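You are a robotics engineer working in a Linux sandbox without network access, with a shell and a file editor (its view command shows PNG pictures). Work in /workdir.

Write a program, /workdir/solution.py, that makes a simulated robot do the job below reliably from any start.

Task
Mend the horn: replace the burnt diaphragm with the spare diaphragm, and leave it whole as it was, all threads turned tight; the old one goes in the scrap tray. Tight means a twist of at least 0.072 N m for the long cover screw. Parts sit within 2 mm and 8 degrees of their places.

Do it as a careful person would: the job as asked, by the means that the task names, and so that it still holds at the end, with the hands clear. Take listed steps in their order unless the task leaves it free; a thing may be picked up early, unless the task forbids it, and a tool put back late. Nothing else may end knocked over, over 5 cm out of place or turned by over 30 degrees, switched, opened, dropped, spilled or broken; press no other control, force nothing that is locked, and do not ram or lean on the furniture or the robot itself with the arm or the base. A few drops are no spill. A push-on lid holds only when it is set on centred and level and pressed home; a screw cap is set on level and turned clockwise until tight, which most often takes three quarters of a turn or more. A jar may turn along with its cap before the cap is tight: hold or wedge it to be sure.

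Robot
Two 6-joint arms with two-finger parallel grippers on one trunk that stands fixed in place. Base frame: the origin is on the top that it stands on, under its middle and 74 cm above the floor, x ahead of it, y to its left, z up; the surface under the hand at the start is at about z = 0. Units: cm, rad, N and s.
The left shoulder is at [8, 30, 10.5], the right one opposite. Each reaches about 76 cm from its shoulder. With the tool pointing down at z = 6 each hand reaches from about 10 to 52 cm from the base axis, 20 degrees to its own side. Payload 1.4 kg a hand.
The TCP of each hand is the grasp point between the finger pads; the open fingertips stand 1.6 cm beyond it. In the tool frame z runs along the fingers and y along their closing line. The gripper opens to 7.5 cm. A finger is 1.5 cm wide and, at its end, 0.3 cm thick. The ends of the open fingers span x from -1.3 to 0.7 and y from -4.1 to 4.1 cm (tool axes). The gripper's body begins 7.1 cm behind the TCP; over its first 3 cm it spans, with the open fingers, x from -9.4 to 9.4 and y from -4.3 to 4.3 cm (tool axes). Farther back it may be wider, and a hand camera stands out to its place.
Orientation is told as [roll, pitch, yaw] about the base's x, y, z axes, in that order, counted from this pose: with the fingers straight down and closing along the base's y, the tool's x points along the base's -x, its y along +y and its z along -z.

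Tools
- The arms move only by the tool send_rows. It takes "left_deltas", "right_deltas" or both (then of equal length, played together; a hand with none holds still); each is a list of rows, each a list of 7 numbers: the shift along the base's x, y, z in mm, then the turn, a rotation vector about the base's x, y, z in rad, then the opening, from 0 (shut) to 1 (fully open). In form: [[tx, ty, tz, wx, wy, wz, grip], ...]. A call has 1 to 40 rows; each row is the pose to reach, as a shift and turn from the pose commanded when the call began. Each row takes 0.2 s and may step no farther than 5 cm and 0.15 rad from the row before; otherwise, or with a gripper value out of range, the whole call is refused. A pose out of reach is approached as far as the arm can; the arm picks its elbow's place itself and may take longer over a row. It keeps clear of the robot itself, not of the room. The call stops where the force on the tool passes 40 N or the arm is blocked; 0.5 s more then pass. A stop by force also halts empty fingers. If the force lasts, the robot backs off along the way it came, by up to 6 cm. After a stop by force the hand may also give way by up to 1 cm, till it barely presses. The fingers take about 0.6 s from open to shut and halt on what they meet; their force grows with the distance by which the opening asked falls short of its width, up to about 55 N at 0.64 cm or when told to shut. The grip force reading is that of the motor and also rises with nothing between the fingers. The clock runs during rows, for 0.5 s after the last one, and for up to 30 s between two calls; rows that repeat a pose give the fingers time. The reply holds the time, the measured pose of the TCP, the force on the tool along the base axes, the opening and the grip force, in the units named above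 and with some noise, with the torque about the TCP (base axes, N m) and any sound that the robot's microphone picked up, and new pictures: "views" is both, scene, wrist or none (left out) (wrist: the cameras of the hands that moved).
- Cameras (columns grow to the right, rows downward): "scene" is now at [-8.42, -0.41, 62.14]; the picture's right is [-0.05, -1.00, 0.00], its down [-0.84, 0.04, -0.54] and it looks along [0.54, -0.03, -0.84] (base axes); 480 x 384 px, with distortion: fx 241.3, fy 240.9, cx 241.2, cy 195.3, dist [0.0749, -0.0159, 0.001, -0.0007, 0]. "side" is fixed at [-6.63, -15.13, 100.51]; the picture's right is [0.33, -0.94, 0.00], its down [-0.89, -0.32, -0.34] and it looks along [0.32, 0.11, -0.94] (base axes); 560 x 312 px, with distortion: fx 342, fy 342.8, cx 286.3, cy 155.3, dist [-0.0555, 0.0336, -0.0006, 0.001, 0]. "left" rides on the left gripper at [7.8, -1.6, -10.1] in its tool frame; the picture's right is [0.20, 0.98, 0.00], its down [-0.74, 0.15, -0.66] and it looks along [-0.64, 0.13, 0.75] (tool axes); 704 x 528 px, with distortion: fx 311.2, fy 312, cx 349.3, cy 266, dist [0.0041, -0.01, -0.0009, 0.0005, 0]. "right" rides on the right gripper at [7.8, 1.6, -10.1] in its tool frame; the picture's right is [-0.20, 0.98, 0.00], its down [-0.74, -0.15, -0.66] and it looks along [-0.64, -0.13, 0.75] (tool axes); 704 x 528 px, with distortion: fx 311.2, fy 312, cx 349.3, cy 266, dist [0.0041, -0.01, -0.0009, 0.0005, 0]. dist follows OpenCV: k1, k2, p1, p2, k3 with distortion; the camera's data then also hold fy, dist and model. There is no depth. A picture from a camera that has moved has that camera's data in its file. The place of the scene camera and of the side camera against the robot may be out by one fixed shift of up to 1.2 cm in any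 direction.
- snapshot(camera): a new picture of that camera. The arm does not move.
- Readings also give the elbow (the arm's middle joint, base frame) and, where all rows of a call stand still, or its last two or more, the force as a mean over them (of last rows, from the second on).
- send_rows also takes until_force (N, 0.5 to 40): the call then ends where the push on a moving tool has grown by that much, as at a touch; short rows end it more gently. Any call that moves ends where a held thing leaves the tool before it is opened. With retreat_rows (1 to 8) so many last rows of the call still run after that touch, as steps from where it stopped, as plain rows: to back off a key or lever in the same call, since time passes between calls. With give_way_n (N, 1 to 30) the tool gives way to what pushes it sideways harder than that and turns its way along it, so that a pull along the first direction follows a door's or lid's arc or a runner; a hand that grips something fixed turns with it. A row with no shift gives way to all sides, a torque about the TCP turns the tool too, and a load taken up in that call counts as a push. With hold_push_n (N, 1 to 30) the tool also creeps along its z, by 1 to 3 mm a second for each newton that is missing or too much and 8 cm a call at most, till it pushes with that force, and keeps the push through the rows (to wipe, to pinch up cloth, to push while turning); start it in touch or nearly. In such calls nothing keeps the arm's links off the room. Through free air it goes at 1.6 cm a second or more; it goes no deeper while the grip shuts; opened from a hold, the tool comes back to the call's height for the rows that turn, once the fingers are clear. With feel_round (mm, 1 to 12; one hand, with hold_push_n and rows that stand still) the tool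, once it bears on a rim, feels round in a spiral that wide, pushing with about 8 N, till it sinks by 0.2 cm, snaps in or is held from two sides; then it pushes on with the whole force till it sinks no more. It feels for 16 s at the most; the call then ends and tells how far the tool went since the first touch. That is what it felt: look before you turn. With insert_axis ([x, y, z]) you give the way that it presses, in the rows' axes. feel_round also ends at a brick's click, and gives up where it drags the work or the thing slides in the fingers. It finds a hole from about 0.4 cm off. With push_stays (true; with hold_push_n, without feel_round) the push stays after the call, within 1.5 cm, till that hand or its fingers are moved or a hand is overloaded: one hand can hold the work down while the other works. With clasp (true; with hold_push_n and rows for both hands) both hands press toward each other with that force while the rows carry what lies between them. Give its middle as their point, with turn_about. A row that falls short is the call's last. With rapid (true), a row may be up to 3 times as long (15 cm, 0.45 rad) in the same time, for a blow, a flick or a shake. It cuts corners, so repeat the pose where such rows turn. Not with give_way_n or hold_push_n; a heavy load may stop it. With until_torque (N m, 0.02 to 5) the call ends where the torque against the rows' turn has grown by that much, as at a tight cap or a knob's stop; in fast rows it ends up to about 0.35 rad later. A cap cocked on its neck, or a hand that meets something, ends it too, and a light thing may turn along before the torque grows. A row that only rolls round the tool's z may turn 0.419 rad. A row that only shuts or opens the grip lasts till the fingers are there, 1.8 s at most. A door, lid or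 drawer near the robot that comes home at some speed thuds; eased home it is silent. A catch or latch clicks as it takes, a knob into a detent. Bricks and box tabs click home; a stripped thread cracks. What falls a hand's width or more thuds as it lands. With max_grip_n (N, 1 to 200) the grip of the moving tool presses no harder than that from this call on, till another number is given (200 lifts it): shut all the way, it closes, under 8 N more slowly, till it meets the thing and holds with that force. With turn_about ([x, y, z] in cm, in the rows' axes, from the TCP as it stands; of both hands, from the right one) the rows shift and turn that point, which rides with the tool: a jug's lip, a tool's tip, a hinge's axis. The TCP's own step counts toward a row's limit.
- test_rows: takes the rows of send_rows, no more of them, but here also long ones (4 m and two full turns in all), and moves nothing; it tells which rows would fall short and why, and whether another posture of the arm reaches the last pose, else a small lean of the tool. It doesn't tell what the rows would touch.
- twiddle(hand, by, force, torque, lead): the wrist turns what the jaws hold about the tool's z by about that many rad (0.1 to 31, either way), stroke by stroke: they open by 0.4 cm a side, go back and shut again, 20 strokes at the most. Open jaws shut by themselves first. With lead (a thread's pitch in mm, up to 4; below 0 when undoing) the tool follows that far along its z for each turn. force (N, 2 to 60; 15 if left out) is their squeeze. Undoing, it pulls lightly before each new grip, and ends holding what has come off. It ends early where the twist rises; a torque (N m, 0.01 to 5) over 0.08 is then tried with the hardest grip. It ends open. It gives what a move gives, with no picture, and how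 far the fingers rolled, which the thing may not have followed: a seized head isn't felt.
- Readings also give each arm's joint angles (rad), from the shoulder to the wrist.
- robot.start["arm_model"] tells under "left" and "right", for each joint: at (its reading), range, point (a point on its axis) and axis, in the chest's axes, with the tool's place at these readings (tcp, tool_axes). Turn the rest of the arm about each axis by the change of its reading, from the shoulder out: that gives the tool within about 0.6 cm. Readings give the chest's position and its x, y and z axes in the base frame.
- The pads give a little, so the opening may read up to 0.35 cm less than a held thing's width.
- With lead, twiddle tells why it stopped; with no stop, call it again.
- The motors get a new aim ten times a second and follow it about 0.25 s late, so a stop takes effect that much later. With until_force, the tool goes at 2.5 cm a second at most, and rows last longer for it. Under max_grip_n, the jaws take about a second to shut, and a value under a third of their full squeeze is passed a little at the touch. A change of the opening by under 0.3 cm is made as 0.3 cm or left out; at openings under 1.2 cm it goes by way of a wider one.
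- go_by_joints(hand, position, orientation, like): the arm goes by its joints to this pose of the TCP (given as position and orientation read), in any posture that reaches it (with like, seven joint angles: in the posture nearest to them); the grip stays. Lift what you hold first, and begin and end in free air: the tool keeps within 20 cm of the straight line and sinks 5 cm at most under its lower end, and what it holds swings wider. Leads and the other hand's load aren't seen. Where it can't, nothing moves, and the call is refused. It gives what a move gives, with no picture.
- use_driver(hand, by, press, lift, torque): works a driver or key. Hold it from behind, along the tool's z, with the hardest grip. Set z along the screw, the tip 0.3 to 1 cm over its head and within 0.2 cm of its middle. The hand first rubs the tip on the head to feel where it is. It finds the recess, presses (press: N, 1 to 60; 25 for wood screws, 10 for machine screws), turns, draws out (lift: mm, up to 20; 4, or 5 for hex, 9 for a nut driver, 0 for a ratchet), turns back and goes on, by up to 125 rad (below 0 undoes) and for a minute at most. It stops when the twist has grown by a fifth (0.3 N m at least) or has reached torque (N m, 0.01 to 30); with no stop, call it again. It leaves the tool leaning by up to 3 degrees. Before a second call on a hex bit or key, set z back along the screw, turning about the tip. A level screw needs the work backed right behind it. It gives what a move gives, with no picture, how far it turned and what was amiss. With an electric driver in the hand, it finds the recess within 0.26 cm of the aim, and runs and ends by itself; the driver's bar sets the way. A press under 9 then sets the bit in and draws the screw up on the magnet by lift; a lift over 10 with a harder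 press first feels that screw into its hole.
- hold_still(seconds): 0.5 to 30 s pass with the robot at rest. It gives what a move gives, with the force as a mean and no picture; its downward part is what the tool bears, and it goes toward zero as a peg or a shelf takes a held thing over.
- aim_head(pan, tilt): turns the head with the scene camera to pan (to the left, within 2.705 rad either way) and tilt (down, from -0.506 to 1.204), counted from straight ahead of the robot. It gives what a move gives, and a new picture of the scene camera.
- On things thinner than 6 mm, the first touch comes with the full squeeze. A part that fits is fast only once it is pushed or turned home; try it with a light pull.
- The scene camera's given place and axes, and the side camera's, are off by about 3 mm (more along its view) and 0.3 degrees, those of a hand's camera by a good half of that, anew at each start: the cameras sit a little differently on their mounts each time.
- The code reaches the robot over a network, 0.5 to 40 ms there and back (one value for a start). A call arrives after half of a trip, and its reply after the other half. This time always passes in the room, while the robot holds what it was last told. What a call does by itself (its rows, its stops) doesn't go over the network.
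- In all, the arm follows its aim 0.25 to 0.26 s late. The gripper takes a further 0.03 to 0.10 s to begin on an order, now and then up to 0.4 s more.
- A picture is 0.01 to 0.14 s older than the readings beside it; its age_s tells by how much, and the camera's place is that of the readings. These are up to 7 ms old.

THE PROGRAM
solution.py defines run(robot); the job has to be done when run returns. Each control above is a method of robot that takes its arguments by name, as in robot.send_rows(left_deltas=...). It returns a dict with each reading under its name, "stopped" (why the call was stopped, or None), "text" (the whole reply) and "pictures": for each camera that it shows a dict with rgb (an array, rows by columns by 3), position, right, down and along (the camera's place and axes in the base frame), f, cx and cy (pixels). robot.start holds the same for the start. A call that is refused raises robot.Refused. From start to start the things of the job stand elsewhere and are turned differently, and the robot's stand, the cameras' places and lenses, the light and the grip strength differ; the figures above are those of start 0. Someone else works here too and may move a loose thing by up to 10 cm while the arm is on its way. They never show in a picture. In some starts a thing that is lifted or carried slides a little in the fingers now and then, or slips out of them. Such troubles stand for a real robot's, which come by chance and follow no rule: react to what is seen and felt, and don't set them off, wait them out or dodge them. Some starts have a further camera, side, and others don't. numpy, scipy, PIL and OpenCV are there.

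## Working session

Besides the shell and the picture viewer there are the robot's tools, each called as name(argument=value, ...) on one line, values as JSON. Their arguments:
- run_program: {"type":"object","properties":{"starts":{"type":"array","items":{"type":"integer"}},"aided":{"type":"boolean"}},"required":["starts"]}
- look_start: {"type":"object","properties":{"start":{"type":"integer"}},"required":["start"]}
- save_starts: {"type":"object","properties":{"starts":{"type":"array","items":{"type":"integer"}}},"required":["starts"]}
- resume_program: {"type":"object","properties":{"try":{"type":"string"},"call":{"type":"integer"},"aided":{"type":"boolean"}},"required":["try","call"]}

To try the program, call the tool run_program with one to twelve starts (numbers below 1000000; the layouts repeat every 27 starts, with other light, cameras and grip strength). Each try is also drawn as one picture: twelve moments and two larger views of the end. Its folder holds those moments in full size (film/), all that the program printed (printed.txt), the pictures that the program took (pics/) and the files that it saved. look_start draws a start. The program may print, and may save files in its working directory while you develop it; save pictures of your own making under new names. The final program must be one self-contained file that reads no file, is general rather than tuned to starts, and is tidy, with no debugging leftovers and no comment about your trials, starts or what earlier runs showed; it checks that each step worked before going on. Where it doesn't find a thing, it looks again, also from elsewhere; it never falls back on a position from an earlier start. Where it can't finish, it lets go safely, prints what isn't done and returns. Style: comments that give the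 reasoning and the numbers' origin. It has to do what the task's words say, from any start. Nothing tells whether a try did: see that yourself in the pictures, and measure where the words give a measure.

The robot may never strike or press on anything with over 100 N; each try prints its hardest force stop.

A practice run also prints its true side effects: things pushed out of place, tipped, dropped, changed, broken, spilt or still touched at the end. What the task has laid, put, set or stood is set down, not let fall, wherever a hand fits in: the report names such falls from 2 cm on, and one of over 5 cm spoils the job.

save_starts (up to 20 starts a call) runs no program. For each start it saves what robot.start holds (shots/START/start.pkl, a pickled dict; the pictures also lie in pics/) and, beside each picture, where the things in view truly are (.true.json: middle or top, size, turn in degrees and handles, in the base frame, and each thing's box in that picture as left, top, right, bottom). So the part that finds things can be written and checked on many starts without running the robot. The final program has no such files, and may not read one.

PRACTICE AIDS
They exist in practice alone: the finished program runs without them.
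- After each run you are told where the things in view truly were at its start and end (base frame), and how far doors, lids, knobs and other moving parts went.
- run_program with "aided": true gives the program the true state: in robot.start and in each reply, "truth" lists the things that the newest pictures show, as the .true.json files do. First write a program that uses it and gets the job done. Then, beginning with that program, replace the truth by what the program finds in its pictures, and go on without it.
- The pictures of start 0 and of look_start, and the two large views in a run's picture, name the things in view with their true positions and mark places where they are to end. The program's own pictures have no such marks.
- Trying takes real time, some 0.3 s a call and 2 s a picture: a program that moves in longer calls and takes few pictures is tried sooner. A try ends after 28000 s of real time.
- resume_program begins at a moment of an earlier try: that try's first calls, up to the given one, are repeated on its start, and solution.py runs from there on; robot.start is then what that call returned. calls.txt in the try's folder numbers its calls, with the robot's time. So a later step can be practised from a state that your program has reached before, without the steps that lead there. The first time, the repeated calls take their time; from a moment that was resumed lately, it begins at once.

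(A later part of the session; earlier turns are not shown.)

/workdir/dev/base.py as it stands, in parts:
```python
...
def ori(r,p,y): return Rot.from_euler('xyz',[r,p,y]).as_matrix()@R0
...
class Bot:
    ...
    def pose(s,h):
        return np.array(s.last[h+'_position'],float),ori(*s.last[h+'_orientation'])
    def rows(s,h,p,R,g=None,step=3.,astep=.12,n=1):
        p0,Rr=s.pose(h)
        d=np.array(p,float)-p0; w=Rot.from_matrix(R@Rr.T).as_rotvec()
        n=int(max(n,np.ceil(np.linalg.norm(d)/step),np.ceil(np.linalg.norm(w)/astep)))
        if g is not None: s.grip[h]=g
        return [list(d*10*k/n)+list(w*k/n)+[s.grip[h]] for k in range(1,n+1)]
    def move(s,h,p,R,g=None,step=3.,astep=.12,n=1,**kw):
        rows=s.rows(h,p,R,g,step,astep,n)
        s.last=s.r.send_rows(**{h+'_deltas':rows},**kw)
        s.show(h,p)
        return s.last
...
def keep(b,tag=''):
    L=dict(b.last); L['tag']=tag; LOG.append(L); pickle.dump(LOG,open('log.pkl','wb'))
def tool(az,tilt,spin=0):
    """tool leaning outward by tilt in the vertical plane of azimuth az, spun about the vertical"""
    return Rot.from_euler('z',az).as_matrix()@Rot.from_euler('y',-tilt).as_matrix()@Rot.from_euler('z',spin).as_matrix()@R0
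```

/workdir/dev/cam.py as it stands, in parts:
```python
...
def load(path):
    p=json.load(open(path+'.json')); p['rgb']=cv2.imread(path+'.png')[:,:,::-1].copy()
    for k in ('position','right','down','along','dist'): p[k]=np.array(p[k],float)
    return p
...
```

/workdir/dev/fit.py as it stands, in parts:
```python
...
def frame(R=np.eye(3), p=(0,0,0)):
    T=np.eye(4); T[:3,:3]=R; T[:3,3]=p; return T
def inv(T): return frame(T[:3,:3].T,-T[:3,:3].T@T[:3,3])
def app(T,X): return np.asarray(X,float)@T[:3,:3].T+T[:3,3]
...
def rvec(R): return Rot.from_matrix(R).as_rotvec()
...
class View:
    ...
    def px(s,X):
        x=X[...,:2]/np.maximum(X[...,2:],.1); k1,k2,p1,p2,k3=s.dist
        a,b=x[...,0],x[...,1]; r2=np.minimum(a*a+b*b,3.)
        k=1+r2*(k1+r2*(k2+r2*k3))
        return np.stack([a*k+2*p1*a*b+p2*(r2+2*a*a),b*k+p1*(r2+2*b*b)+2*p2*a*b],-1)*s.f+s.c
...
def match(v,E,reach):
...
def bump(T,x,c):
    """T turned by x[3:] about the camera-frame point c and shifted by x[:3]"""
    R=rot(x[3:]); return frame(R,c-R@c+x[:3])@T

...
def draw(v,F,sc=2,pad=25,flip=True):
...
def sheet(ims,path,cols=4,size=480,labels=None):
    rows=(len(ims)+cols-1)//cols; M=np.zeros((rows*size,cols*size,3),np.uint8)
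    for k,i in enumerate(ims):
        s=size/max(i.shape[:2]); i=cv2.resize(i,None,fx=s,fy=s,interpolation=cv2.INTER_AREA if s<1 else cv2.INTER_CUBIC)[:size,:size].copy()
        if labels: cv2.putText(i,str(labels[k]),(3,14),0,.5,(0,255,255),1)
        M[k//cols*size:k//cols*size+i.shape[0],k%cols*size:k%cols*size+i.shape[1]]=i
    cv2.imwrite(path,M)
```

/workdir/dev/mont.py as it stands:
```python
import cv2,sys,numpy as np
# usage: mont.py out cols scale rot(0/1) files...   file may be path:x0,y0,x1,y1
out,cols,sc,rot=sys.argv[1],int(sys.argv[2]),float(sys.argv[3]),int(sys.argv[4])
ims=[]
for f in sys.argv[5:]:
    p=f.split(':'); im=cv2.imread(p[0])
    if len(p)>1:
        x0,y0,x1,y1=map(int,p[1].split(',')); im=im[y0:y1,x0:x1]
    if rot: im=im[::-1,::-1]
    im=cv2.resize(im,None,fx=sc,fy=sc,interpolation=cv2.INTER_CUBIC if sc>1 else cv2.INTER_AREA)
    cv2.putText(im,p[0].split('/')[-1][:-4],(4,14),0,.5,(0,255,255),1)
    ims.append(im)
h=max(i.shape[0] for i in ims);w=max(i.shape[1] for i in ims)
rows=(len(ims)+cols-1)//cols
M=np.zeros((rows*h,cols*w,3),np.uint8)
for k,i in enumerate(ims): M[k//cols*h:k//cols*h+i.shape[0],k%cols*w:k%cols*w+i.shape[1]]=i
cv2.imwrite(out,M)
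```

run_program(starts=[0])

```text
start 0: the program ran to its end; ended at 13 s after 8 calls; force stops 0; side effects: none; picture: runs/006_start0/film.png
truly, at the start (base frame, cm): spare diaphragm middle [18.2, -11.6, 0.8], turned 173.0 degrees; blue driver cover middle [38.2, -10.0, 9.8], turned -90.0 degrees; scrap top [38.8, 18.0, 0.4], turned -90.0 degrees; way bar (green end pushed in: it drives in; red: o middle [43.6, -42.7, 10.8], slid to -0.5 (shut -0.5, open 0.5); electric cross screwdriver middle [43.6, -43.1, 15.9], turned -13.0 degrees; electric cross screwdriver shaft middle [43.5, -43.2, 5.5], turned to 0.1 degrees (shut 0.0, open 360.0); scrap tray middle [38.8, 18.0, 1.5], turned -90.0 degrees; pink packing pad middle [28.3, -28.0, 0.4], turned -90.0 degrees; tool block middle [47.6, -44.2, 3.5], turned -13.0 degrees; cross screwdriver middle [51.6, -45.1, 10.1], turned -13.0 degrees; spirit bottle middle [23.3, -38.0, 4.1], turned -91.0 degrees; speaker horn middle [37.8, -10.0, 4.2], turned -90.0 degrees; leaflet middle [58.5, -14.1, 13.3], turned -89.0 degrees; screw block middle [26.8, 6.0, 1.3], turned -90.0 degrees
truly, at the end (base frame, cm): spare diaphragm middle [18.2, -11.6, 0.8], turned 173.0 degrees; blue driver cover middle [38.2, -10.0, 9.8], turned -90.0 degrees; long cover screw middle [41.9, -10.0, 9.0], turned -90.0 degrees; long cover screw middle [35.8, -13.6, 9.0], turned -90.0 degrees; scrap top [38.8, 18.0, 0.4], turned -90.0 degrees; screw block middle [26.8, 6.0, 1.3], turned -90.0 degrees; speaker horn middle [37.8, -10.0, 4.2], turned -90.0 degrees; pink packing pad middle [28.3, -28.0, 0.4], turned -90.0 degrees; scrap tray middle [38.8, 18.0, 1.5], turned -90.0 degrees; spirit bottle middle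 [23.3, -38.0, 4.1], turned -91.0 degrees; leaflet middle [58.5, -14.1, 13.3], turned -89.0 degrees; way bar (green end pushed in: it drives in; red: o middle [43.6, -42.7, 10.8], slid to -0.5 (shut -0.5, open 0.5); electric cross screwdriver middle [43.6, -43.1, 15.9], turned -13.0 degrees; electric cross screwdriver shaft middle [43.5, -43.2, 5.5], turned to 0.1 degrees (shut 0.0, open 360.0); tool block middle [47.6, -44.2, 3.5], turned -13.0 degrees; cross screwdriver middle [51.6, -45.1, 10.1], turned -13.0 degrees
truly, parts that move: way bar (green end pushed in: it drives in; red: o slides from -5 (shut) to 5 (open) mm: -5 at the start, -5 to -5 on the way, -5 at the end; electric cross screwdriver shaft turns from 0 (shut) to 360 (open) degrees: 0.1 at the start, 0.1 to 0.1 on the way, 0.1 at the end
right t 2.4 aim [24 -8 12] at [23.78, -8.17, 11.92] [-0.005, 0.016, 0.003] F [2.7, 0.9, 2.2] w 7.51 0.0 q [0.773, 0.162, 0.0, 1.677, 1.318, 1.564, 0.77]  
left t 4.9 aim [25 15 14] at [25.29, 15.43, 14.09] [-0.003, -0.49, -0.983] F [3.5, -0.4, 2.8] w 7.51 0.1 q [0.579, -0.382, 0.0, 2.094, 0.974, 1.382, -0.36]  
left t 6.4 aim [24  4 11] at [23.89, 4.01, 11.04] [0.016, -0.813, -1.409] F [0.5, -0.1, 2.1] w 7.51 0.1 q [0.812, -0.316, 0.0, 2.302, 0.429, 1.164, -0.433]  
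left t 7.4 aim [24  1 11] at [23.56, 1.14, 10.49] [-0.01, -0.794, -1.41] F [-1.5, 3.3, -2.4] w 7.51 0.2 q [0.89, -0.211, 0.0, 2.241, 0.394, 1.199, -0.384]  
right t 8.7 aim [24 -8 12] at [24.0, -8.06, 11.88] [-0.007, 0.0, -0.003] F [0.9, 0.6, 0.4] w 0.0 36.1 q [0.777, 0.161, 0.0, 1.676, 1.309, 1.576, 0.78]  
left t 9.4 aim [24  1 11] at [24.14, 0.63, 11.28] [0.0, -0.808, -1.409] F [-3.0, 2.3, -1.4] w 7.51 0.0 q [0.888, -0.201, 0.0, 2.21, 0.394, 1.203, -0.377]  
right t 12.0 aim [24 -9 12] at [24.8, -9.26, 12.19] [-0.016, 0.002, 1.014] F [2.1, -5.0, -1.2] w 2.19 0.0 q [0.867, 0.194, 0.0, 1.625, 1.321, 1.587, -0.147]  
left t 12.7 aim [24  1 11] at [23.97, 0.98, 11.02] [-0.007, -0.787, -1.393] F [-0.4, 1.7, 1.2] w 7.48 0.0 q [0.89, -0.202, 0.0, 2.21, 0.415, 1.215, -0.372]
```

```bash
cd /workdir; P=runs/006_start0/pics; F=$(ls $P/*.png | grep -v 000_); python3 dev/mont.py v/a.png 2 1.2 1 $F; python3 -c "
import cv2,numpy as np
im=cv2.imread('v/a.png'); cv2.imwrite('v/a.png',(255*(im/255.)**.6).astype(np.uint8))"
```

```text
(no output)
```

View /workdir/v/a.png

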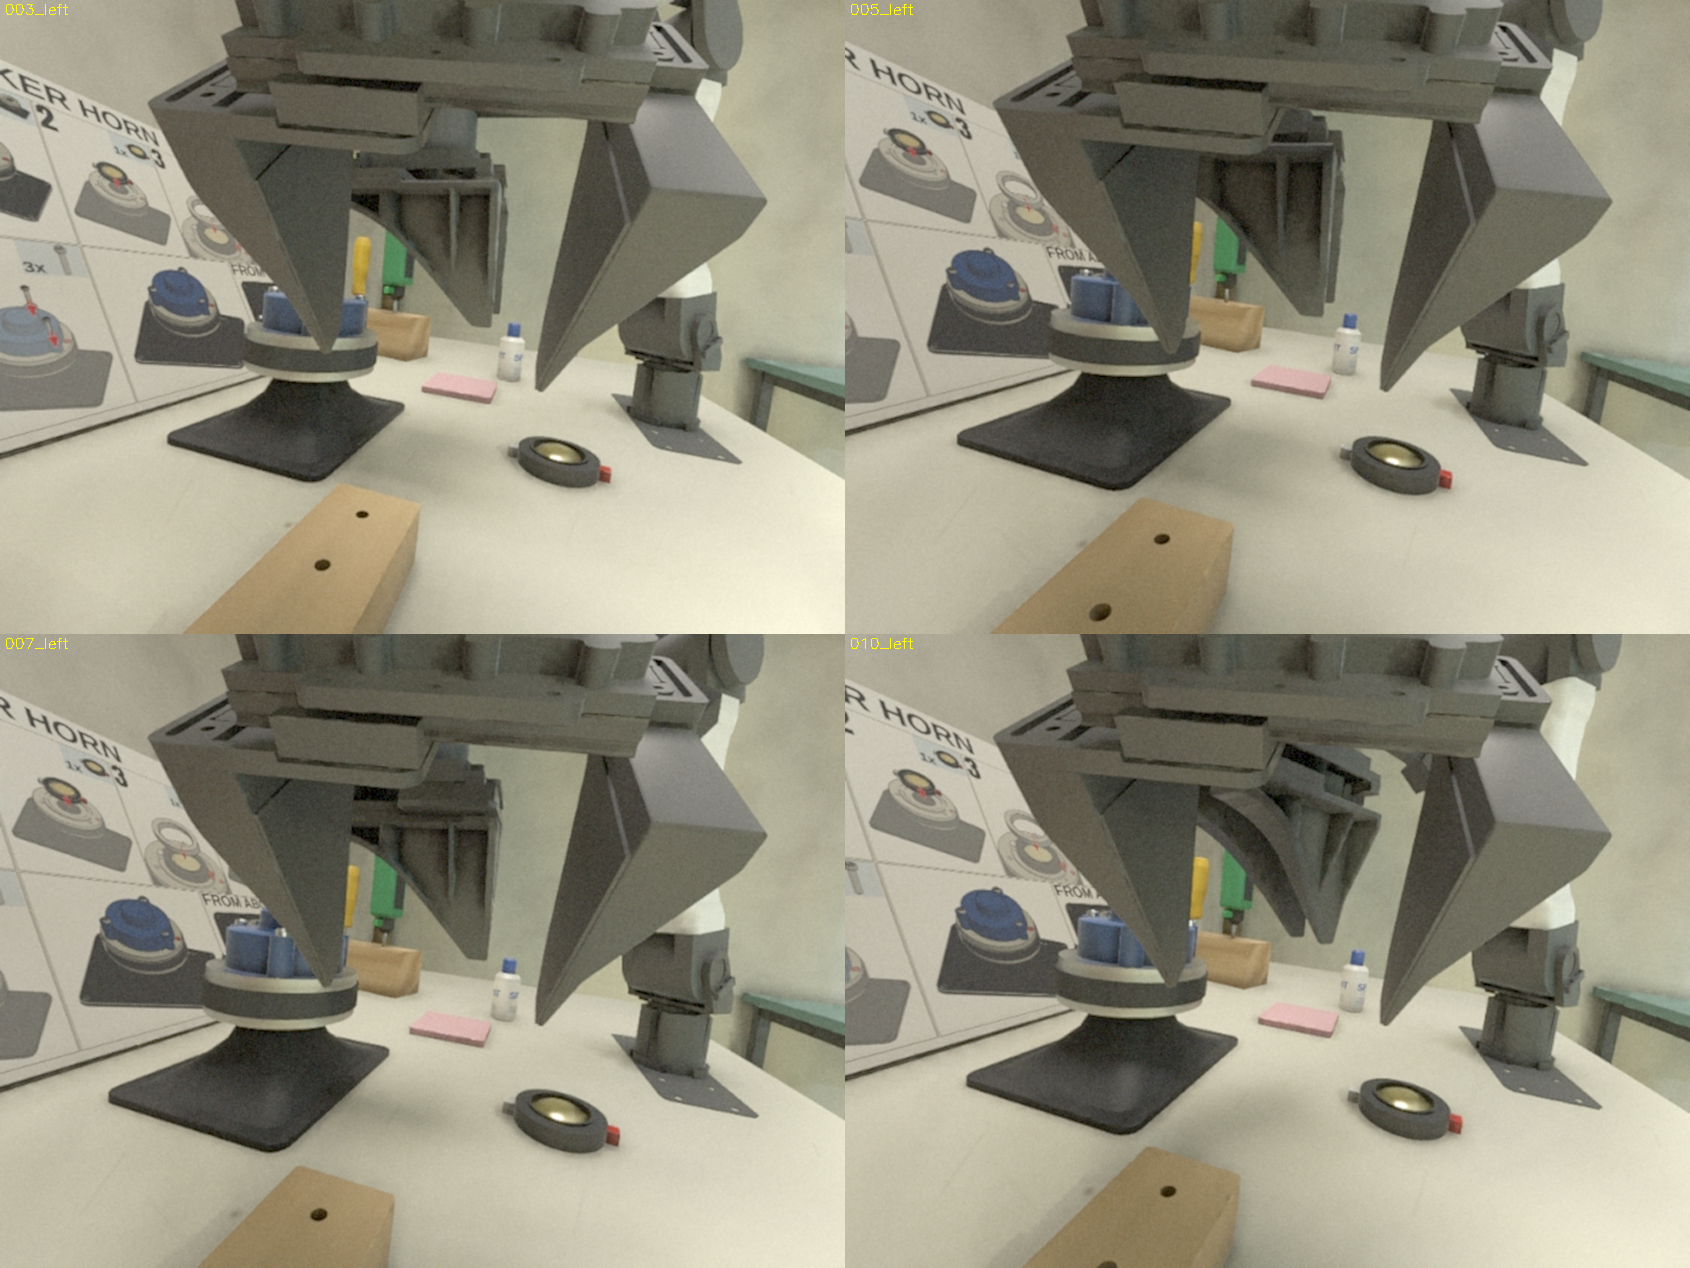

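```bash
cd /workdir; cat > dev/fing.py <<'EOF'
from fit import *
# right hand, tool frame, y from the finger's inner face
OUT_A=np.array([[-4.93,-.22,-3.15],[-.70,-.01,1.66],[.49,-.06,1.87],[.64,-.28,1.74],[.65,-.75,-1.02],[.57,-2.36,-4.70],[.42,-2.49,-6.74]])
OUT_B=np.array([[.58,2.50,-6.10],[.61,2.50,-5.22],[.63,.74,-1.02],[.63,.26,1.78],[.39,.02,2.05],[-1.08,-.04,1.14],[-6.37,.30,-4.77]])
OUT_A=OUT_A-[0,0,0];OUT_B=OUT_B-[0,0,0]
def fingers(hand,width):
    m=[1,1 if hand=='right' else -1,1]
    return [(OUT_A-[0,width/2,0])*m,(OUT_B+[0,width/2,0])*m]
def hidden(v,M,hand,width,grow=5):
    m=np.zeros((v.h,v.w),np.uint8); sg=[1,1 if hand=='right' else -1,1]; C=inv(M)
    A,B=fingers(hand,width)
    plate=np.array([[.5,-2.5-width/2,-6.7],[.6,3.7-width/2,-6.2],[-2,3.7-width/2,-6.2],[.6,3.7-width/2,-7.6],[.5,-2.5-width/2,-7.2]])*sg
    body=np.array([[.7,-4.4,-7.4],[.7,4.4,-7.4],[-8,4.4,-7],[-8,-4.4,-7],[2,4.4,-12],[2,-4.4,-12]])
    root=np.array([[.6,2.5+width/2,-6.1],[-6,3.2+width/2,-5.5],[-8,3.2+width/2,-7.2],[-8,width/2,-7.2],[.6,width/2,-6.1]])*sg
    for P in (A,B): cv2.fillPoly(m,[v.px(app(C,P)).round().astype(np.int32)],1)
    for P in (plate,body,root,np.vstack([A[[0,5,6]],plate[:1]]),np.vstack([B[[0,6]],root])): cv2.fillConvexPoly(m,cv2.convexHull(v.px(app(C,P)).round().astype(np.int32)),1)
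    m[470:,150:560]=1
    return cv2.dilate(m,cv2.getStructuringElement(cv2.MORPH_ELLIPSE,(2*grow+1,)*2))>0
def fit_mount(vs,hand,widths,M0):
    C=inv(M0); X=[];Tn=[];K=[]
    for k,w in enumerate(widths):
        for P in fingers(hand,w):
            for a,b in zip(P[:-1],P[1:]):
                n=max(2,int(np.linalg.norm(b-a)/.15))
                for f in np.linspace(0,1,n+2)[1:-1]:
                    x=a+f*(b-a)
                    if x[0]>-3: X.append(x);Tn.append((b-a)/np.linalg.norm(b-a));K.append(k)
    X,Tn,K=map(np.array,(X,Tn,K)); v=vs[0]; C0=C
    W=np.r_[[1/.2]*3,[1/.004]*3]
    for reach in (10,8,6,4,3,2.5,2.5):
        uv=v.px(app(C,X)); t=v.px(app(C,X+.01*Tn))-uv; t/=np.linalg.norm(t,axis=1,keepdims=True); n=np.c_[t[:,1],-t[:,0]]*(1 if hand=='left' else -1)
        n[X[:,1]*(1 if hand=='right' else -1)>0]*=1
        off=np.zeros(len(X));wt=off.copy()
        for k,v in enumerate(vs):
            off[K==k],wt[K==k]=match(v,dict(uv=uv[K==k],n=n[K==k],w=np.tile([1/90,0,0],((K==k).sum(),1))),reach)
        aim=uv+off[:,None]*n
        for _ in range(3):
            P=app(C,X); uv=v.px(P); r=((aim-uv)*n).sum(1)
            g=np.stack([((v.px(P+1e-3*e)-uv)*n).sum(1)*1e3 for e in np.eye(3)],1); J=np.c_[g,np.cross(P,g)]
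            w=wt/(1+(r/(reach/4))**2)**2/(reach/2.5)**2
            D=C0@inv(C); r0=np.r_[D[:3,3],rvec(D[:3,:3])]
            C=bump(C,np.linalg.solve(J.T@(J*w[:,None])+np.diag(W**2),J.T@(w*r)+W**2*r0),np.zeros(3))
    good=(wt>.3)&(abs(r)<1)
    return inv(C),dict(T=C,E=dict(X=X),good=good,share=good.mean())
EOF
cat > dev/t3.py <<'EOF'
import sys,pickle,time; sys.path.insert(0,'/workdir/dev')
from fing import *
from base import ori
np.set_printoptions(suppress=True,precision=2,linewidth=170)
ims=[]
for h in ('right','left'):
    D=[]
    for s in range(40):
        l=pickle.load(open(f'shots/{s}/start.pkl','rb')); v=View(l['pictures'][h])
        M0=inv(frame(ori(*l[h+'_orientation']),l[h+'_position']))@v.T
        M,F=fit_mount([v],h,[l[h+'_gripper_width']],M0)
        E=M0@inv(M)
        D.append(np.r_[E[:3,3],np.degrees(rvec(E[:3,:3])),F['share'],M0[:3,3],v.f,v.c])
        if s in (0,1,5,9): v.hidden=hidden(v,M,h,7.5); ims.append(draw(v,F,pad=100))
    D=np.array(D); print(D[:12]); print('mean',D.mean(0),'\nstd',D.std(0),D[:,6].min())
sheet(ims,'v/a.png',cols=3,size=640)
EOF
python3 dev/t3.py
```

```text
[[  0.     0.1   -0.02   0.03  -0.07  -0.05   0.75   7.76   1.57  -9.98 311.2  312.   349.3  266.  ]
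 [ -0.22  -0.13  -0.09  -0.08  -0.28   0.11   0.66   7.77   1.56  -9.98 311.2  312.   349.3  266.  ]
 [  0.15   0.04  -0.38   0.06  -0.29   0.01   0.88   7.75   1.57  -9.97 311.2  312.   349.3  266.  ]
 [  0.17  -0.13  -0.11   0.12  -0.32  -0.     0.93   7.76   1.54  -9.95 311.2  312.   349.3  266.  ]
 [  0.03  -0.08  -0.17   0.12  -0.14  -0.01   0.29   7.76   1.53 -10.   311.2  312.   349.3  266.  ]
 [  0.    -0.06  -0.17  -0.01  -0.26   0.06   0.78   7.76   1.56  -9.97 311.2  312.   349.3  266.  ]
 [ -0.15   0.04   0.04  -0.13  -0.29   0.05   0.83   7.77   1.56  -9.95 311.2  312.   349.3  266.  ]
 [  0.04  -0.05   0.    -0.02  -0.1    0.08   0.58   7.74   1.53  -9.96 311.2  312.   349.3  266.  ]
 [ -0.1   -0.01   0.01  -0.08  -0.37   0.06   0.82   7.76   1.55  -9.95 311.2  312.   349.3  266.  ]
 [  0.42   0.07  -0.21  -0.01  -0.21   0.03   0.86   7.78   1.52  -9.92 311.2  312.   349.3  266.  ]
 [  0.14  -0.01   0.02  -0.03  -0.3    0.01   0.99   7.73   1.56  -9.97 311.2  312.   349.3  266.  ]
 [  0.1   -0.19   0.19  -0.04  -0.13   0.12   0.89   7.77   1.56  -9.95 311.2  312.   349.3  266.  ]]
mean [ -0.03  -0.06  -0.04   0.02  -0.23   0.03   0.79   7.76   1.55  -9.96 311.2  312.   349.3  266.  ] 
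std [0.16 0.09 0.15 0.09 0.09 0.05 0.16 0.02 0.01 0.02 0.   0.   0.   0.  ] 0.2857142857142857
[[ -0.    -0.37  -0.38   0.2   -0.32   0.05   0.87   7.73  -1.72 -10.12 311.2  312.   349.3  266.  ]
 [  0.21  -0.09  -0.23   0.06  -0.26  -0.03   0.94   7.69  -1.69 -10.11 311.2  312.   349.3  266.  ]
 [ -0.24   0.01  -0.29   0.1   -0.16  -0.05   0.87   7.72  -1.7  -10.12 311.2  312.   349.3  266.  ]
 [ -0.22  -0.15  -0.02   0.07  -0.36   0.01   1.     7.68  -1.71 -10.11 311.2  312.   349.3  266.  ]
 [ -0.06  -0.02  -0.32  -0.06  -0.38   0.02   1.     7.7   -1.69 -10.1  311.2  312.   349.3  266.  ]
 [ -0.29  -0.19  -0.34   0.34  -0.36  -0.03   0.93   7.69  -1.71 -10.14 311.2  312.   349.3  266.  ]
 [ -0.26  -0.09  -0.14  -0.19  -0.24   0.11   0.92   7.7   -1.71 -10.12 311.2  312.   349.3  266.  ]
 [ -0.48  -0.15  -0.22   0.1   -0.38   0.07   0.93   7.69  -1.71 -10.1  311.2  312.   349.3  266.  ]
 [ -0.17  -0.16  -0.56   0.07  -0.45   0.02   0.93   7.68  -1.66 -10.1  311.2  312.   349.3  266.  ]
 [ -0.11  -0.07  -0.18  -0.01  -0.36   0.03   0.97   7.71  -1.71 -10.11 311.2  312.   349.3  266.  ]
 [ -0.35  -0.21   0.2    0.15  -0.27   0.03   0.99   7.68  -1.72 -10.1  311.2  312.   349.3  266.  ]
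 [  0.09  -0.27  -0.38   0.26  -0.28  -0.03   0.83   7.69  -1.68 -10.12 311.2  312.   349.3  266.  ]]
mean [ -0.13  -0.11  -0.16   0.06  -0.29   0.02   0.93   7.7   -1.7  -10.11 311.2  312.   349.3  266.  ] 
std [0.16 0.1  0.19 0.11 0.07 0.06 0.05 0.01 0.02 0.02 0.   0.   0.   0.  ] 0.8342857142857143
```

```bash
cd /workdir; cat > dev/ex.py <<'EOF'
from base import *
from fing import *
np.set_printoptions(suppress=True,precision=2,linewidth=170)
BOLT=[4.1*np.array([np.cos(a),np.sin(a),0]) for a in (0,2*np.pi/3,-2*np.pi/3)]
HORN=[box('black',6,8,0,.4,round=1.,edges='tb',step=.5),cyl('black',3.,0,4.8,edges=''),cyl('black',4.8,0,1.6,edges=''),cyl('steel',5.02,4.8,5.4),cyl('black',5.2,5.4,7.0),cyl('steel',5.,7.,7.8),cyl('red',.4,7.8,7.81,0,-4.4,step=.15,edges='t')]
COVER=[cyl('blue',3.93,7.8,10.18),cyl('blue',1.95,10,11.7)]+[cyl('blue',.68,7.8,10.3,*b[:2]) for b in BOLT]
HEADS=[cyl('chrome',.42,10.3,10.62,*b[:2],edges='') for b in BOLT]
def truth(L,name):
    return [t for t in L.get('truth',[]) if t['name']==name]
class X(Bot):
    def __init__(s,robot,state=None):
        super().__init__(robot); s.M={}; s.Err={'left':np.eye(4),'right':np.eye(4)}; s.cmd={}
        if state: s.__dict__.update(pickle.load(open(state,'rb')))
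        else:
            for h in ('left','right'):
                v=View(robot.start['pictures'][h]); M0=inv(s.read(h))@v.T
                s.M[h],F=fit_mount([v],h,[s.last[h+'_gripper_width']],M0)
            t=truth(robot.start,'speaker horn')[0]['centre']; s.H=frame(p=[t[0],t[1],0])
    def save(s,name='state.pkl'): pickle.dump({k:v for k,v in s.__dict__.items() if k not in('r','last')},open(name,'wb'))
    def read(s,h): p,R=s.pose(h); return frame(R,p)
    def true(s,h): return s.Err[h]@s.read(h)
    def view(s,h):
        s.last=s.r.snapshot(camera=h) if h not in s.last.get('pictures',{}) else s.last
        keep(s); v=View(s.last['pictures'][h]); v.hidden=hidden(v,s.M[h],h,s.last[h+'_gripper_width']); return v
    def locate(s,h,model=None,search=0,tag=None):
        v=s.view(h); F=fit(v,model or HORN+COVER+HEADS,inv(s.true(h)@s.M[h])@s.H,search=search,spread=(1,.1) if search else (.3,.02))
        old=s.true(h); s.Err[h]=s.H@inv(F['T'])@inv(s.M[h])@inv(s.read(h))
        print('locate',h,'share %.2f n %d'%(F['share'],F['count']),'moved',s.true(h)[:3,3]-old[:3,3],np.degrees(rvec(s.true(h)[:3,:3]@old[:3,:3].T)),'tcp in horn',app(inv(s.H),s.true(h)[:3,3]))
        if tag: cv2.imwrite(tag+'.png',draw(v,F))
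        return F
    def go(s,h,T,g=None,**kw):
        D=inv(s.Err[h])@T; return s.move(h,D[:3,3],D[:3,:3],g,**kw)
    def fine(s,h,T,point=(0,0,0),tol=.06,n=8):
        for k in range(n):
            e=app(T,point)-app(s.true(h),point)
            if np.linalg.norm(e)<tol: break
            D=inv(s.Err[h])@T; r=s.rows(h,D[:3,3],D[:3,:3]); s.last=s.r.send_rows(**{h+'_deltas':r})
        print('fine',k,app(T,point)-app(s.true(h),point),np.degrees(rvec(T[:3,:3]@s.true(h)[:3,:3].T)))
def show_truth(L,*names):
    for t in L.get('truth',[]):
        if any(n in t['name'] for n in names): print('   T',{k:v for k,v in t.items() if k not in('box','moves','shut_open')})
def brief(o): print('REPLY',o['stopped'],' | '.join(l for l in o['text'].split('\n') if not l.startswith(('left_','chest','head','right_elbow'))))
EOF
cat > solution.py <<'EOF'
import sys,os
sys.path.insert(0,'/workdir/dev')
from ex import *
def run(robot):
    b=X(robot); H=b.H[:3,3]
    b.move('left',[30,8,14],tool(-.8,.4))
    b.move('left',H+[-6,9,11],tool(-.85,.6))
    b.move('right',[33,-24,16],tool(.3,.2))
    b.move('right',H+[-2,-2,15.5],tool(.56,.15),views='wrist')
    b.locate('right',search=44,tag='a')
    S=H+BOLT[2]
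    T=frame(tool(.5,0),S+[0,0,13.3])
    b.go('right',T,g=.25,n=4); b.fine('right',T); b.locate('right',tag='b'); b.fine('right',T)
    T[2,3]=12.15; b.fine('right',T); b.locate('right',tag='c'); b.fine('right',T)
    b.last=robot.snapshot(camera='left')
    b.save()
    o=robot.twiddle(hand='right',by=-12,force=50,lead=-.7); brief(o)
    o=robot.snapshot(camera='left'); show_truth(o,'long','horn','cover')
    o=robot.snapshot(camera='right'); show_truth(o,'long','horn','cover')
EOF
```

```text
(no output)
```

run_program(starts=[0], aided=true)

```text
start 0: the program crashed; ended at 14 s after 14 calls; force stops 0; side effects: none; picture: runs/007_start0/film.png
truly, at the start (base frame, cm): spare diaphragm middle [18.2, -11.6, 0.8], turned 173.0 degrees; blue driver cover middle [38.2, -10.0, 9.8], turned -90.0 degrees; scrap top [38.8, 18.0, 0.4], turned -90.0 degrees; way bar (green end pushed in: it drives in; red: o middle [43.6, -42.7, 10.8], slid to -0.5 (shut -0.5, open 0.5); electric cross screwdriver middle [43.6, -43.1, 15.9], turned -13.0 degrees; electric cross screwdriver shaft middle [43.5, -43.2, 5.5], turned to 0.1 degrees (shut 0.0, open 360.0); scrap tray middle [38.8, 18.0, 1.5], turned -90.0 degrees; pink packing pad middle [28.3, -28.0, 0.4], turned -90.0 degrees; tool block middle [47.6, -44.2, 3.5], turned -13.0 degrees; cross screwdriver middle [51.6, -45.1, 10.1], turned -13.0 degrees; spirit bottle middle [23.3, -38.0, 4.1], turned -91.0 degrees; speaker horn middle [37.8, -10.0, 4.2], turned -90.0 degrees; leaflet middle [58.5, -14.1, 13.3], turned -89.0 degrees; screw block middle [26.8, 6.0, 1.3], turned -90.0 degrees
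truly, at the end (base frame, cm): spare diaphragm middle [18.2, -11.6, 0.8], turned 173.0 degrees; blue driver cover middle [38.2, -10.0, 9.8], turned -90.0 degrees; long cover screw middle [41.9, -10.0, 9.0], turned -90.0 degrees; long cover screw middle [35.8, -6.4, 9.0], turned -90.0 degrees; long cover screw middle [35.8, -13.6, 9.0], turned -90.0 degrees; scrap top [38.8, 18.0, 0.4], turned -90.0 degrees; speaker horn middle [37.8, -10.0, 4.2], turned -90.0 degrees; screw block middle [26.8, 6.0, 1.3], turned -90.0 degrees; pink packing pad middle [28.3, -28.0, 0.4], turned -90.0 degrees; scrap tray middle [38.8, 18.0, 1.5], turned -90.0 degrees; leaflet middle [58.5, -14.1, 13.3], turned -89.0 degrees; spirit bottle middle [23.3, -38.0, 4.1], turned -91.0 degrees; electric cross screwdriver middle [43.6, -43.1, 15.9], turned -13.0 degrees; tool block middle [47.6, -44.2, 3.5], turned -13.0 degrees; cross screwdriver middle [51.6, -45.1, 10.1], turned -13.0 degrees
truly, parts that move: way bar (green end pushed in: it drives in; red: o slides from -5 (shut) to 5 (open) mm: -5 at the start, -5 to -5 on the way, -5 at the end; electric cross screwdriver shaft turns from 0 (shut) to 360 (open) degrees: 0.1 at the start, 0.1 to 0.1 on the way, 0.1 at the end
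left t 2.2 aim [30  8 14] at [29.83, 7.94, 13.83] [-0.012, -0.389, -0.789] F [1.4, -1.1, 1.7] w 7.51 0.1 q [0.737, 0.01, 0.0, 1.768, 0.976, 1.539, -0.049]  
left t 3.5 aim [31.8 -1.  11. ] at [32.07, -0.96, 11.57] [0.012, -0.619, -0.866] F [1.4, -1.1, 2.3] w 7.51 0.1 q [0.878, 0.115, 0.0, 1.817, 0.59, 1.588, 0.009]  
right t 4.9 aim [ 33 -24  16] at [33.07, -23.96, 15.75] [0.002, -0.185, 0.288] F [2.1, 0.3, 2.3] w 7.51 0.1 q [0.222, 0.024, 0.0, 1.656, 1.276, 1.557, -0.066]  
right t 6.4 aim [ 35.8 -12.   15.5] at [35.73, -12.13, 15.91] [0.003, -0.176, 0.568] F [-5.5, -4.3, -4.9] w 7.51 0.0 q [0.541, 0.309, 0.0, 1.316, 1.34, 1.564, -0.026]  
locate right share 0.93 n 235 moved [ 0.14 -0.83  0.07] [-2.35  1.58  1.14] tcp in horn [-1.93 -2.96 15.98]
right t 7.8 aim [ 35.68 -12.61  13.2 ] at [35.52, -12.56, 13.19] [0.016, -0.04, 0.492] F [-2.0, -0.2, -0.2] w 1.86 0.0 q [0.522, 0.414, 0.0, 1.29, 1.398, 1.557, 0.03]  
fine 7 [-0.    0.01  0.11] [ 0.02 -0.22  0.26]
Traceback (most recent call last):
  File "solution.py", line 13, in run
    b.go('right',T,g=.25,n=4); b.fine('right',T); b.locate('right',tag='b'); b.fine('right',T)
                                                  ~~~~~~~~^^^^^^^^^^^^^^^^^
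  File "/workdir/dev/ex.py", line 26, in locate
    v=s.view(h); F=fit(v,model or HORN+COVER+HEADS,inv(s.true(h)@s.M[h])@s.H,search=search,spread=(1,.1) if search else (.3,.02))
  File "/workdir/dev/ex.py", line 24, in view
    keep(s); v=View(s.last['pictures'][h]); v.hidden=hidden(v,s.M[h],h,s.last[h+'_gripper_width']); return v
                                                                       ~~~~~~^^^^^^^^^^^^^^^^^^^^
KeyError: 'right_gripper_width'
```

```bash
cd /workdir; python3 - <<'EOF'
s=open('dev/ex.py').read()
s=s.replace("s.last=s.r.snapshot(camera=h) if h not in s.last.get('pictures',{}) else s.last\n","s.last={**s.last,**s.r.snapshot(camera=h)} if h not in s.last.get('pictures',{}) else s.last\n")
open('dev/ex.py','w').write(s)
s=open('solution.py').read()
s=s.replace("b.last=robot.snapshot(camera='left')","b.view('left')")
open('solution.py','w').write(s)
EOF
```

```text
(no output)
```

run_program(starts=[0], aided=true)

```text
start 0: the program ran to its end; ended at 47 s after 34 calls; force stops 0; side effects: none; picture: runs/008_start0/film.png
truly, at the start (base frame, cm): spare diaphragm middle [18.2, -11.6, 0.8], turned 173.0 degrees; blue driver cover middle [38.2, -10.0, 9.8], turned -90.0 degrees; scrap top [38.8, 18.0, 0.4], turned -90.0 degrees; way bar (green end pushed in: it drives in; red: o middle [43.6, -42.7, 10.8], slid to -0.5 (shut -0.5, open 0.5); electric cross screwdriver middle [43.6, -43.1, 15.9], turned -13.0 degrees; electric cross screwdriver shaft middle [43.5, -43.2, 5.5], turned to 0.1 degrees (shut 0.0, open 360.0); scrap tray middle [38.8, 18.0, 1.5], turned -90.0 degrees; pink packing pad middle [28.3, -28.0, 0.4], turned -90.0 degrees; tool block middle [47.6, -44.2, 3.5], turned -13.0 degrees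; cross screwdriver middle [51.6, -45.1, 10.1], turned -13.0 degrees; spirit bottle middle [23.3, -38.0, 4.1], turned -91.0 degrees; speaker horn middle [37.8, -10.0, 4.2], turned -90.0 degrees; leaflet middle [58.5, -14.1, 13.3], turned -89.0 degrees; screw block middle [26.8, 6.0, 1.3], turned -90.0 degrees
truly, at the end (base frame, cm): spare diaphragm middle [18.2, -11.6, 0.8], turned 173.0 degrees; blue driver cover middle [38.6, -10.1, 9.8], turned -89.0 degrees; long cover screw middle [42.2, -10.1, 9.0], turned -89.0 degrees; long cover screw middle [36.0, -6.6, 9.0], turned -89.0 degrees; long cover screw middle [36.2, -13.7, 9.0], turned -16.0 degrees; scrap top [38.8, 18.0, 0.4], turned -90.0 degrees; speaker horn middle [38.1, -10.1, 4.2], turned -89.0 degrees; screw block middle [26.8, 6.0, 1.3], turned -90.0 degrees; pink packing pad middle [28.3, -28.0, 0.4], turned -90.0 degrees; leaflet middle [58.5, -14.1, 13.3], turned -89.0 degrees; scrap tray middle [38.8, 18.0, 1.5], turned -90.0 degrees; spirit bottle middle [23.3, -38.0, 4.1], turned -91.0 degrees; way bar (green end pushed in: it drives in; red: o middle [43.6, -42.7, 10.8], slid to -0.5 (shut -0.5, open 0.5); electric cross screwdriver middle [43.6, -43.1, 15.9], turned -13.0 degrees; tool block middle [47.6, -44.2, 3.5], turned -13.0 degrees; cross screwdriver middle [51.6, -45.1, 10.1], turned -13.0 degrees
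truly, parts that move: way bar (green end pushed in: it drives in; red: o slides from -5 (shut) to 5 (open) mm: -5 at the start, -5 to -5 on the way, -5 at the end; electric cross screwdriver shaft turns from 0 (shut) to 360 (open) degrees: 0.1 at the start, 0.1 to 0.1 on the way, 0.1 at the end
0.93 n 235 moved [ 0.16 -0.83  0.07] [-2.32  1.63  1.19] tcp in horn [-1.83 -2.92 16.09]
right t 7.8 aim [ 35.66 -12.6   13.2 ] at [35.57, -12.56, 13.17] [0.016, -0.049, 0.494] F [-0.5, 2.0, 0.3] w 1.86 0.1 q [0.522, 0.407, 0.0, 1.299, 1.388, 1.557, 0.028]  
fine 3 [-0.03  0.    0.03] [ 0.1  -0.21  0.33]
locate right share 0.92 n 187 moved [0.09 0.29 0.09] [ 0.06 -0.11  0.37] tcp in horn [-1.93 -3.26 13.37]
fine 6 [-0.04  0.01 -0.01] [-0.04  0.05  0.18]
fine 7 [ 0.01 -0.03 -0.09] [-0.1   0.28  0.12]
locate right share 0.90 n 174 moved [ 0.03  0.07 -0.03] [ 0.15  0.13 -0.13] tcp in horn [-2.03 -3.44 12.21]
fine 6 [-0.04  0.03 -0.03] [ 0.07  0.11 -0.2 ]
REPLY the grip shut on nothing t: 47.2 | right_position: [36.88, -13.65, 12.33] | right_orientation: [-0.068, 0.012, 2.166] | right_ft_force: [1.3, -0.2, 1.0] | right_mean force: [1.22, -0.22, 0.59] | right_ft_torque: [-0.1, 0.1, -0.08] | right_gripper_width: 0.0 | right_finger_force: 42.0 | right_joint angles: [0.621, 0.225, 0.0, 1.587, 1.264, 1.585, -1.546] | fingers rolled: -1.082 | strokes: 2 | stopped: the grip shut on nothing
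   T {'name': 'blue driver cover', 'centre': [38.6, -10.1, 9.8], 'size': [8.6, 8.7, 4.0], 'yaw': -89.0, 'tilt': 0, 'foot_top_z': [7.8, 11.8]}
   T {'name': 'long cover screw', 'centre': [42.2, -10.1, 9.0], 'size': [0.9, 0.9, 3.4], 'yaw': -89.0, 'tilt': 0, 'foot_top_z': [7.3, 10.7]}
   T {'name': 'long cover screw', 'centre': [36.0, -6.6, 9.0], 'size': [0.9, 0.9, 3.4], 'yaw': -89.0, 'tilt': 0, 'foot_top_z': [7.3, 10.7]}
   T {'name': 'long cover screw', 'centre': [36.2, -13.7, 9.0], 'size': [0.9, 0.9, 3.4], 'yaw': -16.0, 'tilt': 0, 'foot_top_z': [7.3, 10.7]}
   T {'name': 'speaker horn', 'centre': [38.1, -10.1, 4.2], 'size': [16.0, 12.0, 8.3], 'yaw': -89.0, 'tilt': 0, 'foot_top_z': [0.0, 8.3]}
   T {'name': 'blue driver cover', 'centre': [38.6, -10.1, 9.8], 'size': [8.6, 8.7, 4.0], 'yaw': -89.0, 'tilt': 0, 'foot_top_z': [7.8, 11.8]}
   T {'name': 'long cover screw', 'centre': [42.2, -10.1, 9.0], 'size': [0.9, 0.9, 3.4], 'yaw': -89.0, 'tilt': 0, 'foot_top_z': [7.3, 10.7]}
   T {'name': 'long cover screw', 'centre': [36.0, -6.6, 9.0], 'size': [0.9, 0.9, 3.4], 'yaw': -89.0, 'tilt': 0, 'foot_top_z': [7.3, 10.7]}
   T {'name': 'long cover screw', 'centre': [36.2, -13.7, 9.0], 'size': [0.9, 0.9, 3.4], 'yaw': -16.0, 'tilt': 0, 'foot_top_z': [7.3, 10.7]}
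   T {'name': 'speaker horn', 'centre': [38.1, -10.1, 4.2], 'size': [16.0, 12.0, 8.3], 'yaw': -89.0, 'tilt': 0, 'foot_top_z': [0.0, 8.3]}
```

```bash
cd /workdir; cat > solution.py <<'EOF'
import sys,os
sys.path.insert(0,'/workdir/dev')
from ex import *
def run(robot):
    b=X(robot); H=b.H[:3,3]
    d=truth(robot.start,'electric cross screwdriver')[0]; D=np.array(d['centre']); az=np.radians(d['yaw'])
    b.move('left',[30,8,14],tool(-.8,.4))
    b.move('right',[30,-27,16],tool(.3,.2))
    b.move('right',[28,-22,15],tool(.3,.2),views='wrist')
    b.locate('right',search=44,tag='a')
    u=np.array([np.cos(az),np.sin(az),0]); G=np.r_[D[:2],17.0]; th=np.radians(45)
    def v(p,a,t):
        b.go('right',frame(tool(a,t),p)); b.view('right')
    v([32,-30,18],-.8,.8)
    v([38,-32,16],-1.1,.7)
    v(G-12*u+[0,0,3],az,.9)
    v(G-9*u+[0,0,-3],az,.6)
    v(G-6*u+[0,0,2],az,th)
    T=frame(tool(az,th),G+.7*u)
    b.go('right',T,step=1); b.fine('right',T,tol=.1); b.view('right')
    b.last=robot.send_rows(right_deltas=[[0,0,0,0,0,0,0]]*4,views='both'); b.grip['right']=0; brief(b.last); show_truth(b.last,'electric','way','tool b'); keep(b)
    T[2,3]+=9; b.go('right',T,step=1,views='both'); brief(b.last); show_truth(b.last,'electric','way','tool b'); keep(b)
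    T[2,3]+=4; b.go('right',T)
    b.move('left',H+[-6,9,11],tool(-.85,.6))
    S=H+BOLT[2]; a=.5; u=np.array([np.cos(a),np.sin(a),0])
    b.go('right',frame(tool(0,th),[36,-30,30]))
    T=frame(tool(a,th),S+.7*u+[0,0,30]); b.go('right',T); b.fine('right',T,tol=.1)
    b.view('left'); show_truth(b.last,'electric','way');b.view('right');b.view('scene') if 0 else None
    b.save()
EOF
```

```text
(no output)
```

run_program(starts=[0], aided=true)

```text
start 0: the program ran to its end; ended at 32 s after 32 calls; force stops 0; side effects: hn drivers power is still touched; picture: runs/009_start0/film.png
truly, at the start (base frame, cm): spare diaphragm middle [18.2, -11.6, 0.8], turned 173.0 degrees; blue driver cover middle [38.2, -10.0, 9.8], turned -90.0 degrees; scrap top [38.8, 18.0, 0.4], turned -90.0 degrees; way bar (green end pushed in: it drives in; red: o middle [43.6, -42.7, 10.8], slid to -0.5 (shut -0.5, open 0.5); electric cross screwdriver middle [43.6, -43.1, 15.9], turned -13.0 degrees; electric cross screwdriver shaft middle [43.5, -43.2, 5.5], turned to 0.1 degrees (shut 0.0, open 360.0); scrap tray middle [38.8, 18.0, 1.5], turned -90.0 degrees; pink packing pad middle [28.3, -28.0, 0.4], turned -90.0 degrees; tool block middle [47.6, -44.2, 3.5], turned -13.0 degrees; cross screwdriver middle [51.6, -45.1, 10.1], turned -13.0 degrees; spirit bottle middle [23.3, -38.0, 4.1], turned -91.0 degrees; speaker horn middle [37.8, -10.0, 4.2], turned -90.0 degrees; leaflet middle [58.5, -14.1, 13.3], turned -89.0 degrees; screw block middle [26.8, 6.0, 1.3], turned -90.0 degrees
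truly, at the end (base frame, cm): spare diaphragm middle [18.2, -11.6, 0.8], turned 173.0 degrees; blue driver cover middle [38.2, -10.0, 9.8], turned -90.0 degrees; long cover screw middle [41.9, -10.0, 9.0], turned -90.0 degrees; long cover screw middle [35.8, -6.4, 9.0], turned -90.0 degrees; long cover screw middle [35.8, -13.6, 9.0], turned -90.0 degrees; scrap top [38.8, 18.0, 0.4], turned -90.0 degrees; electric cross screwdriver middle [35.8, -13.9, 29.6], turned 29.0 degrees; way bar (green end pushed in: it drives in; red: o middle [35.8, -13.6, 24.5], slid to -0.5 (shut -0.5, open 0.5); electric cross screwdriver shaft middle [36.3, -14.2, 19.2], turned to 0.1 degrees (shut 0.0, open 360.0); screw block middle [26.8, 6.0, 1.3], turned -90.0 degrees; speaker horn middle [37.8, -10.0, 4.2], turned -90.0 degrees; scrap tray middle [38.8, 18.0, 1.5], turned -90.0 degrees; leaflet middle [58.5, -14.1, 13.3], turned -89.0 degrees; pink packing pad middle [28.3, -28.0, 0.4], turned -90.0 degrees; spirit bottle middle [23.3, -38.0, 4.1], turned -91.0 degrees; cross screwdriver middle [51.0, -45.0, 10.1], turned -14.0 degrees
truly, parts that move: way bar (green end pushed in: it drives in; red: o slides from -5 (shut) to 5 (open) mm: -5 at the start, -5 to -5 on the way, -5 at the end; electric cross screwdriver shaft turns from 0 (shut) to 360 (open) degrees: 0.1 at the start, 0.1 to 0.1 on the way, 0.1 at the end
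'axis': [0.01, 0.01, 1.0], 'pivot': [43.4, -43.2, 0.6], 'now': 0.1}
   T {'name': 'tool block', 'centre': [47.6, -44.1, 3.5], 'size': [19.0, 7.0, 7.0], 'yaw': -14.0, 'tilt': 0, 'foot_top_z': [0.0, 7.0]}
right t 22.0 aim [ 43.48 -43.26  25.82] at [42.82, -42.86, 23.97] [0.07, -0.749, -0.293] F [-1.9, 2.7, -5.5] w 4.21 53.4 q [-0.384, 0.0, 0.0, 1.503, 0.899, 1.438, -0.068]  
REPLY None t: 22.0 | right_position: [42.82, -42.86, 23.97] | right_orientation: [0.07, -0.749, -0.293] | right_ft_force: [-1.9, 2.7, -5.5] | right_ft_torque: [-0.07, -0.04, -0.04] | right_gripper_width: 4.21 | right_finger_force: 53.4 | right_joint angles: [-0.384, 0.0, 0.0, 1.503, 0.899, 1.438, -0.068] | right joints allow a turn about the tool's z of: [2.094, -1.92]
   T {'name': 'electric cross screwdriver', 'centre': [42.6, -42.5, 23.0], 'size': [4.2, 4.2, 13.4], 'yaw': -13.0, 'tilt': 3, 'foot_top_z': [16.1, 29.8]}
   T {'name': 'way bar (green end pushed in: it drives in; red: o', 'centre': [42.4, -41.9, 18.0], 'axis': [-0.22, -0.98, -0.02], 'now': -0.5}
   T {'name': 'electric cross screwdriver shaft', 'centre': [42.0, -42.2, 12.6], 'axis': [0.05, -0.03, 1.0], 'pivot': [41.8, -42.1, 7.7], 'now': 0.1}
   T {'name': 'tool block', 'centre': [47.0, -43.8, 3.5], 'size': [19.0, 7.0, 7.0], 'yaw': -14.0, 'tilt': 0, 'foot_top_z': [0.0, 7.0]}
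right t 22.9 aim [ 43.34 -43.39  29.81] at [43.6, -43.4, 30.1] [0.066, -0.81, -0.295] F [-3.0, 3.1, -8.6] w 4.21 53.5 q [-0.393, 0.08, 0.0, 1.187, 1.072, 1.435, -0.066]  
left t 24.2 aim [31.8 -1.  11. ] at [31.97, -0.75, 11.49] [0.012, -0.611, -0.861] F [1.3, -1.2, 3.2] w 7.51 0.0 q [0.876, 0.115, 0.0, 1.815, 0.6, 1.592, 0.012]  
right t 26.0 aim [ 35.32 -29.97  29.97] at [35.62, -30.36, 30.08] [0.04, -0.82, -0.044] F [2.4, -1.2, 0.4] w 4.21 52.7 q [-0.031, -0.305, 0.0, 1.527, 1.1, 1.539, 0.009]  
right t 27.7 aim [ 36.01 -13.21  30.54] at [35.23, -13.44, 29.9] [0.023, -0.806, 0.459] F [-2.0, -1.3, -6.1] w 4.21 53.4 q [0.522, -0.161, 0.0, 1.424, 1.073, 1.593, 0.044]  
fine 5 [ 0.05 -0.02 -0.06] [-0.17  0.14 -0.17]
   T {'name': 'electric cross screwdriver', 'centre': [35.8, -13.9, 29.6], 'size': [4.2, 4.2, 13.4], 'yaw': 29.0, 'tilt': 3, 'foot_top_z': [22.8, 36.5]}
   T {'name': 'way bar (green end pushed in: it drives in; red: o', 'centre': [35.8, -13.6, 24.5], 'axis': [0.49, -0.87, 0.05], 'now': -0.5}
   T {'name': 'electric cross screwdriver shaft', 'centre': [36.3, -14.2, 19.2], 'axis': [-0.05, 0.03, 1.0], 'pivot': [36.5, -14.3, 14.3], 'now': 0.1}
```

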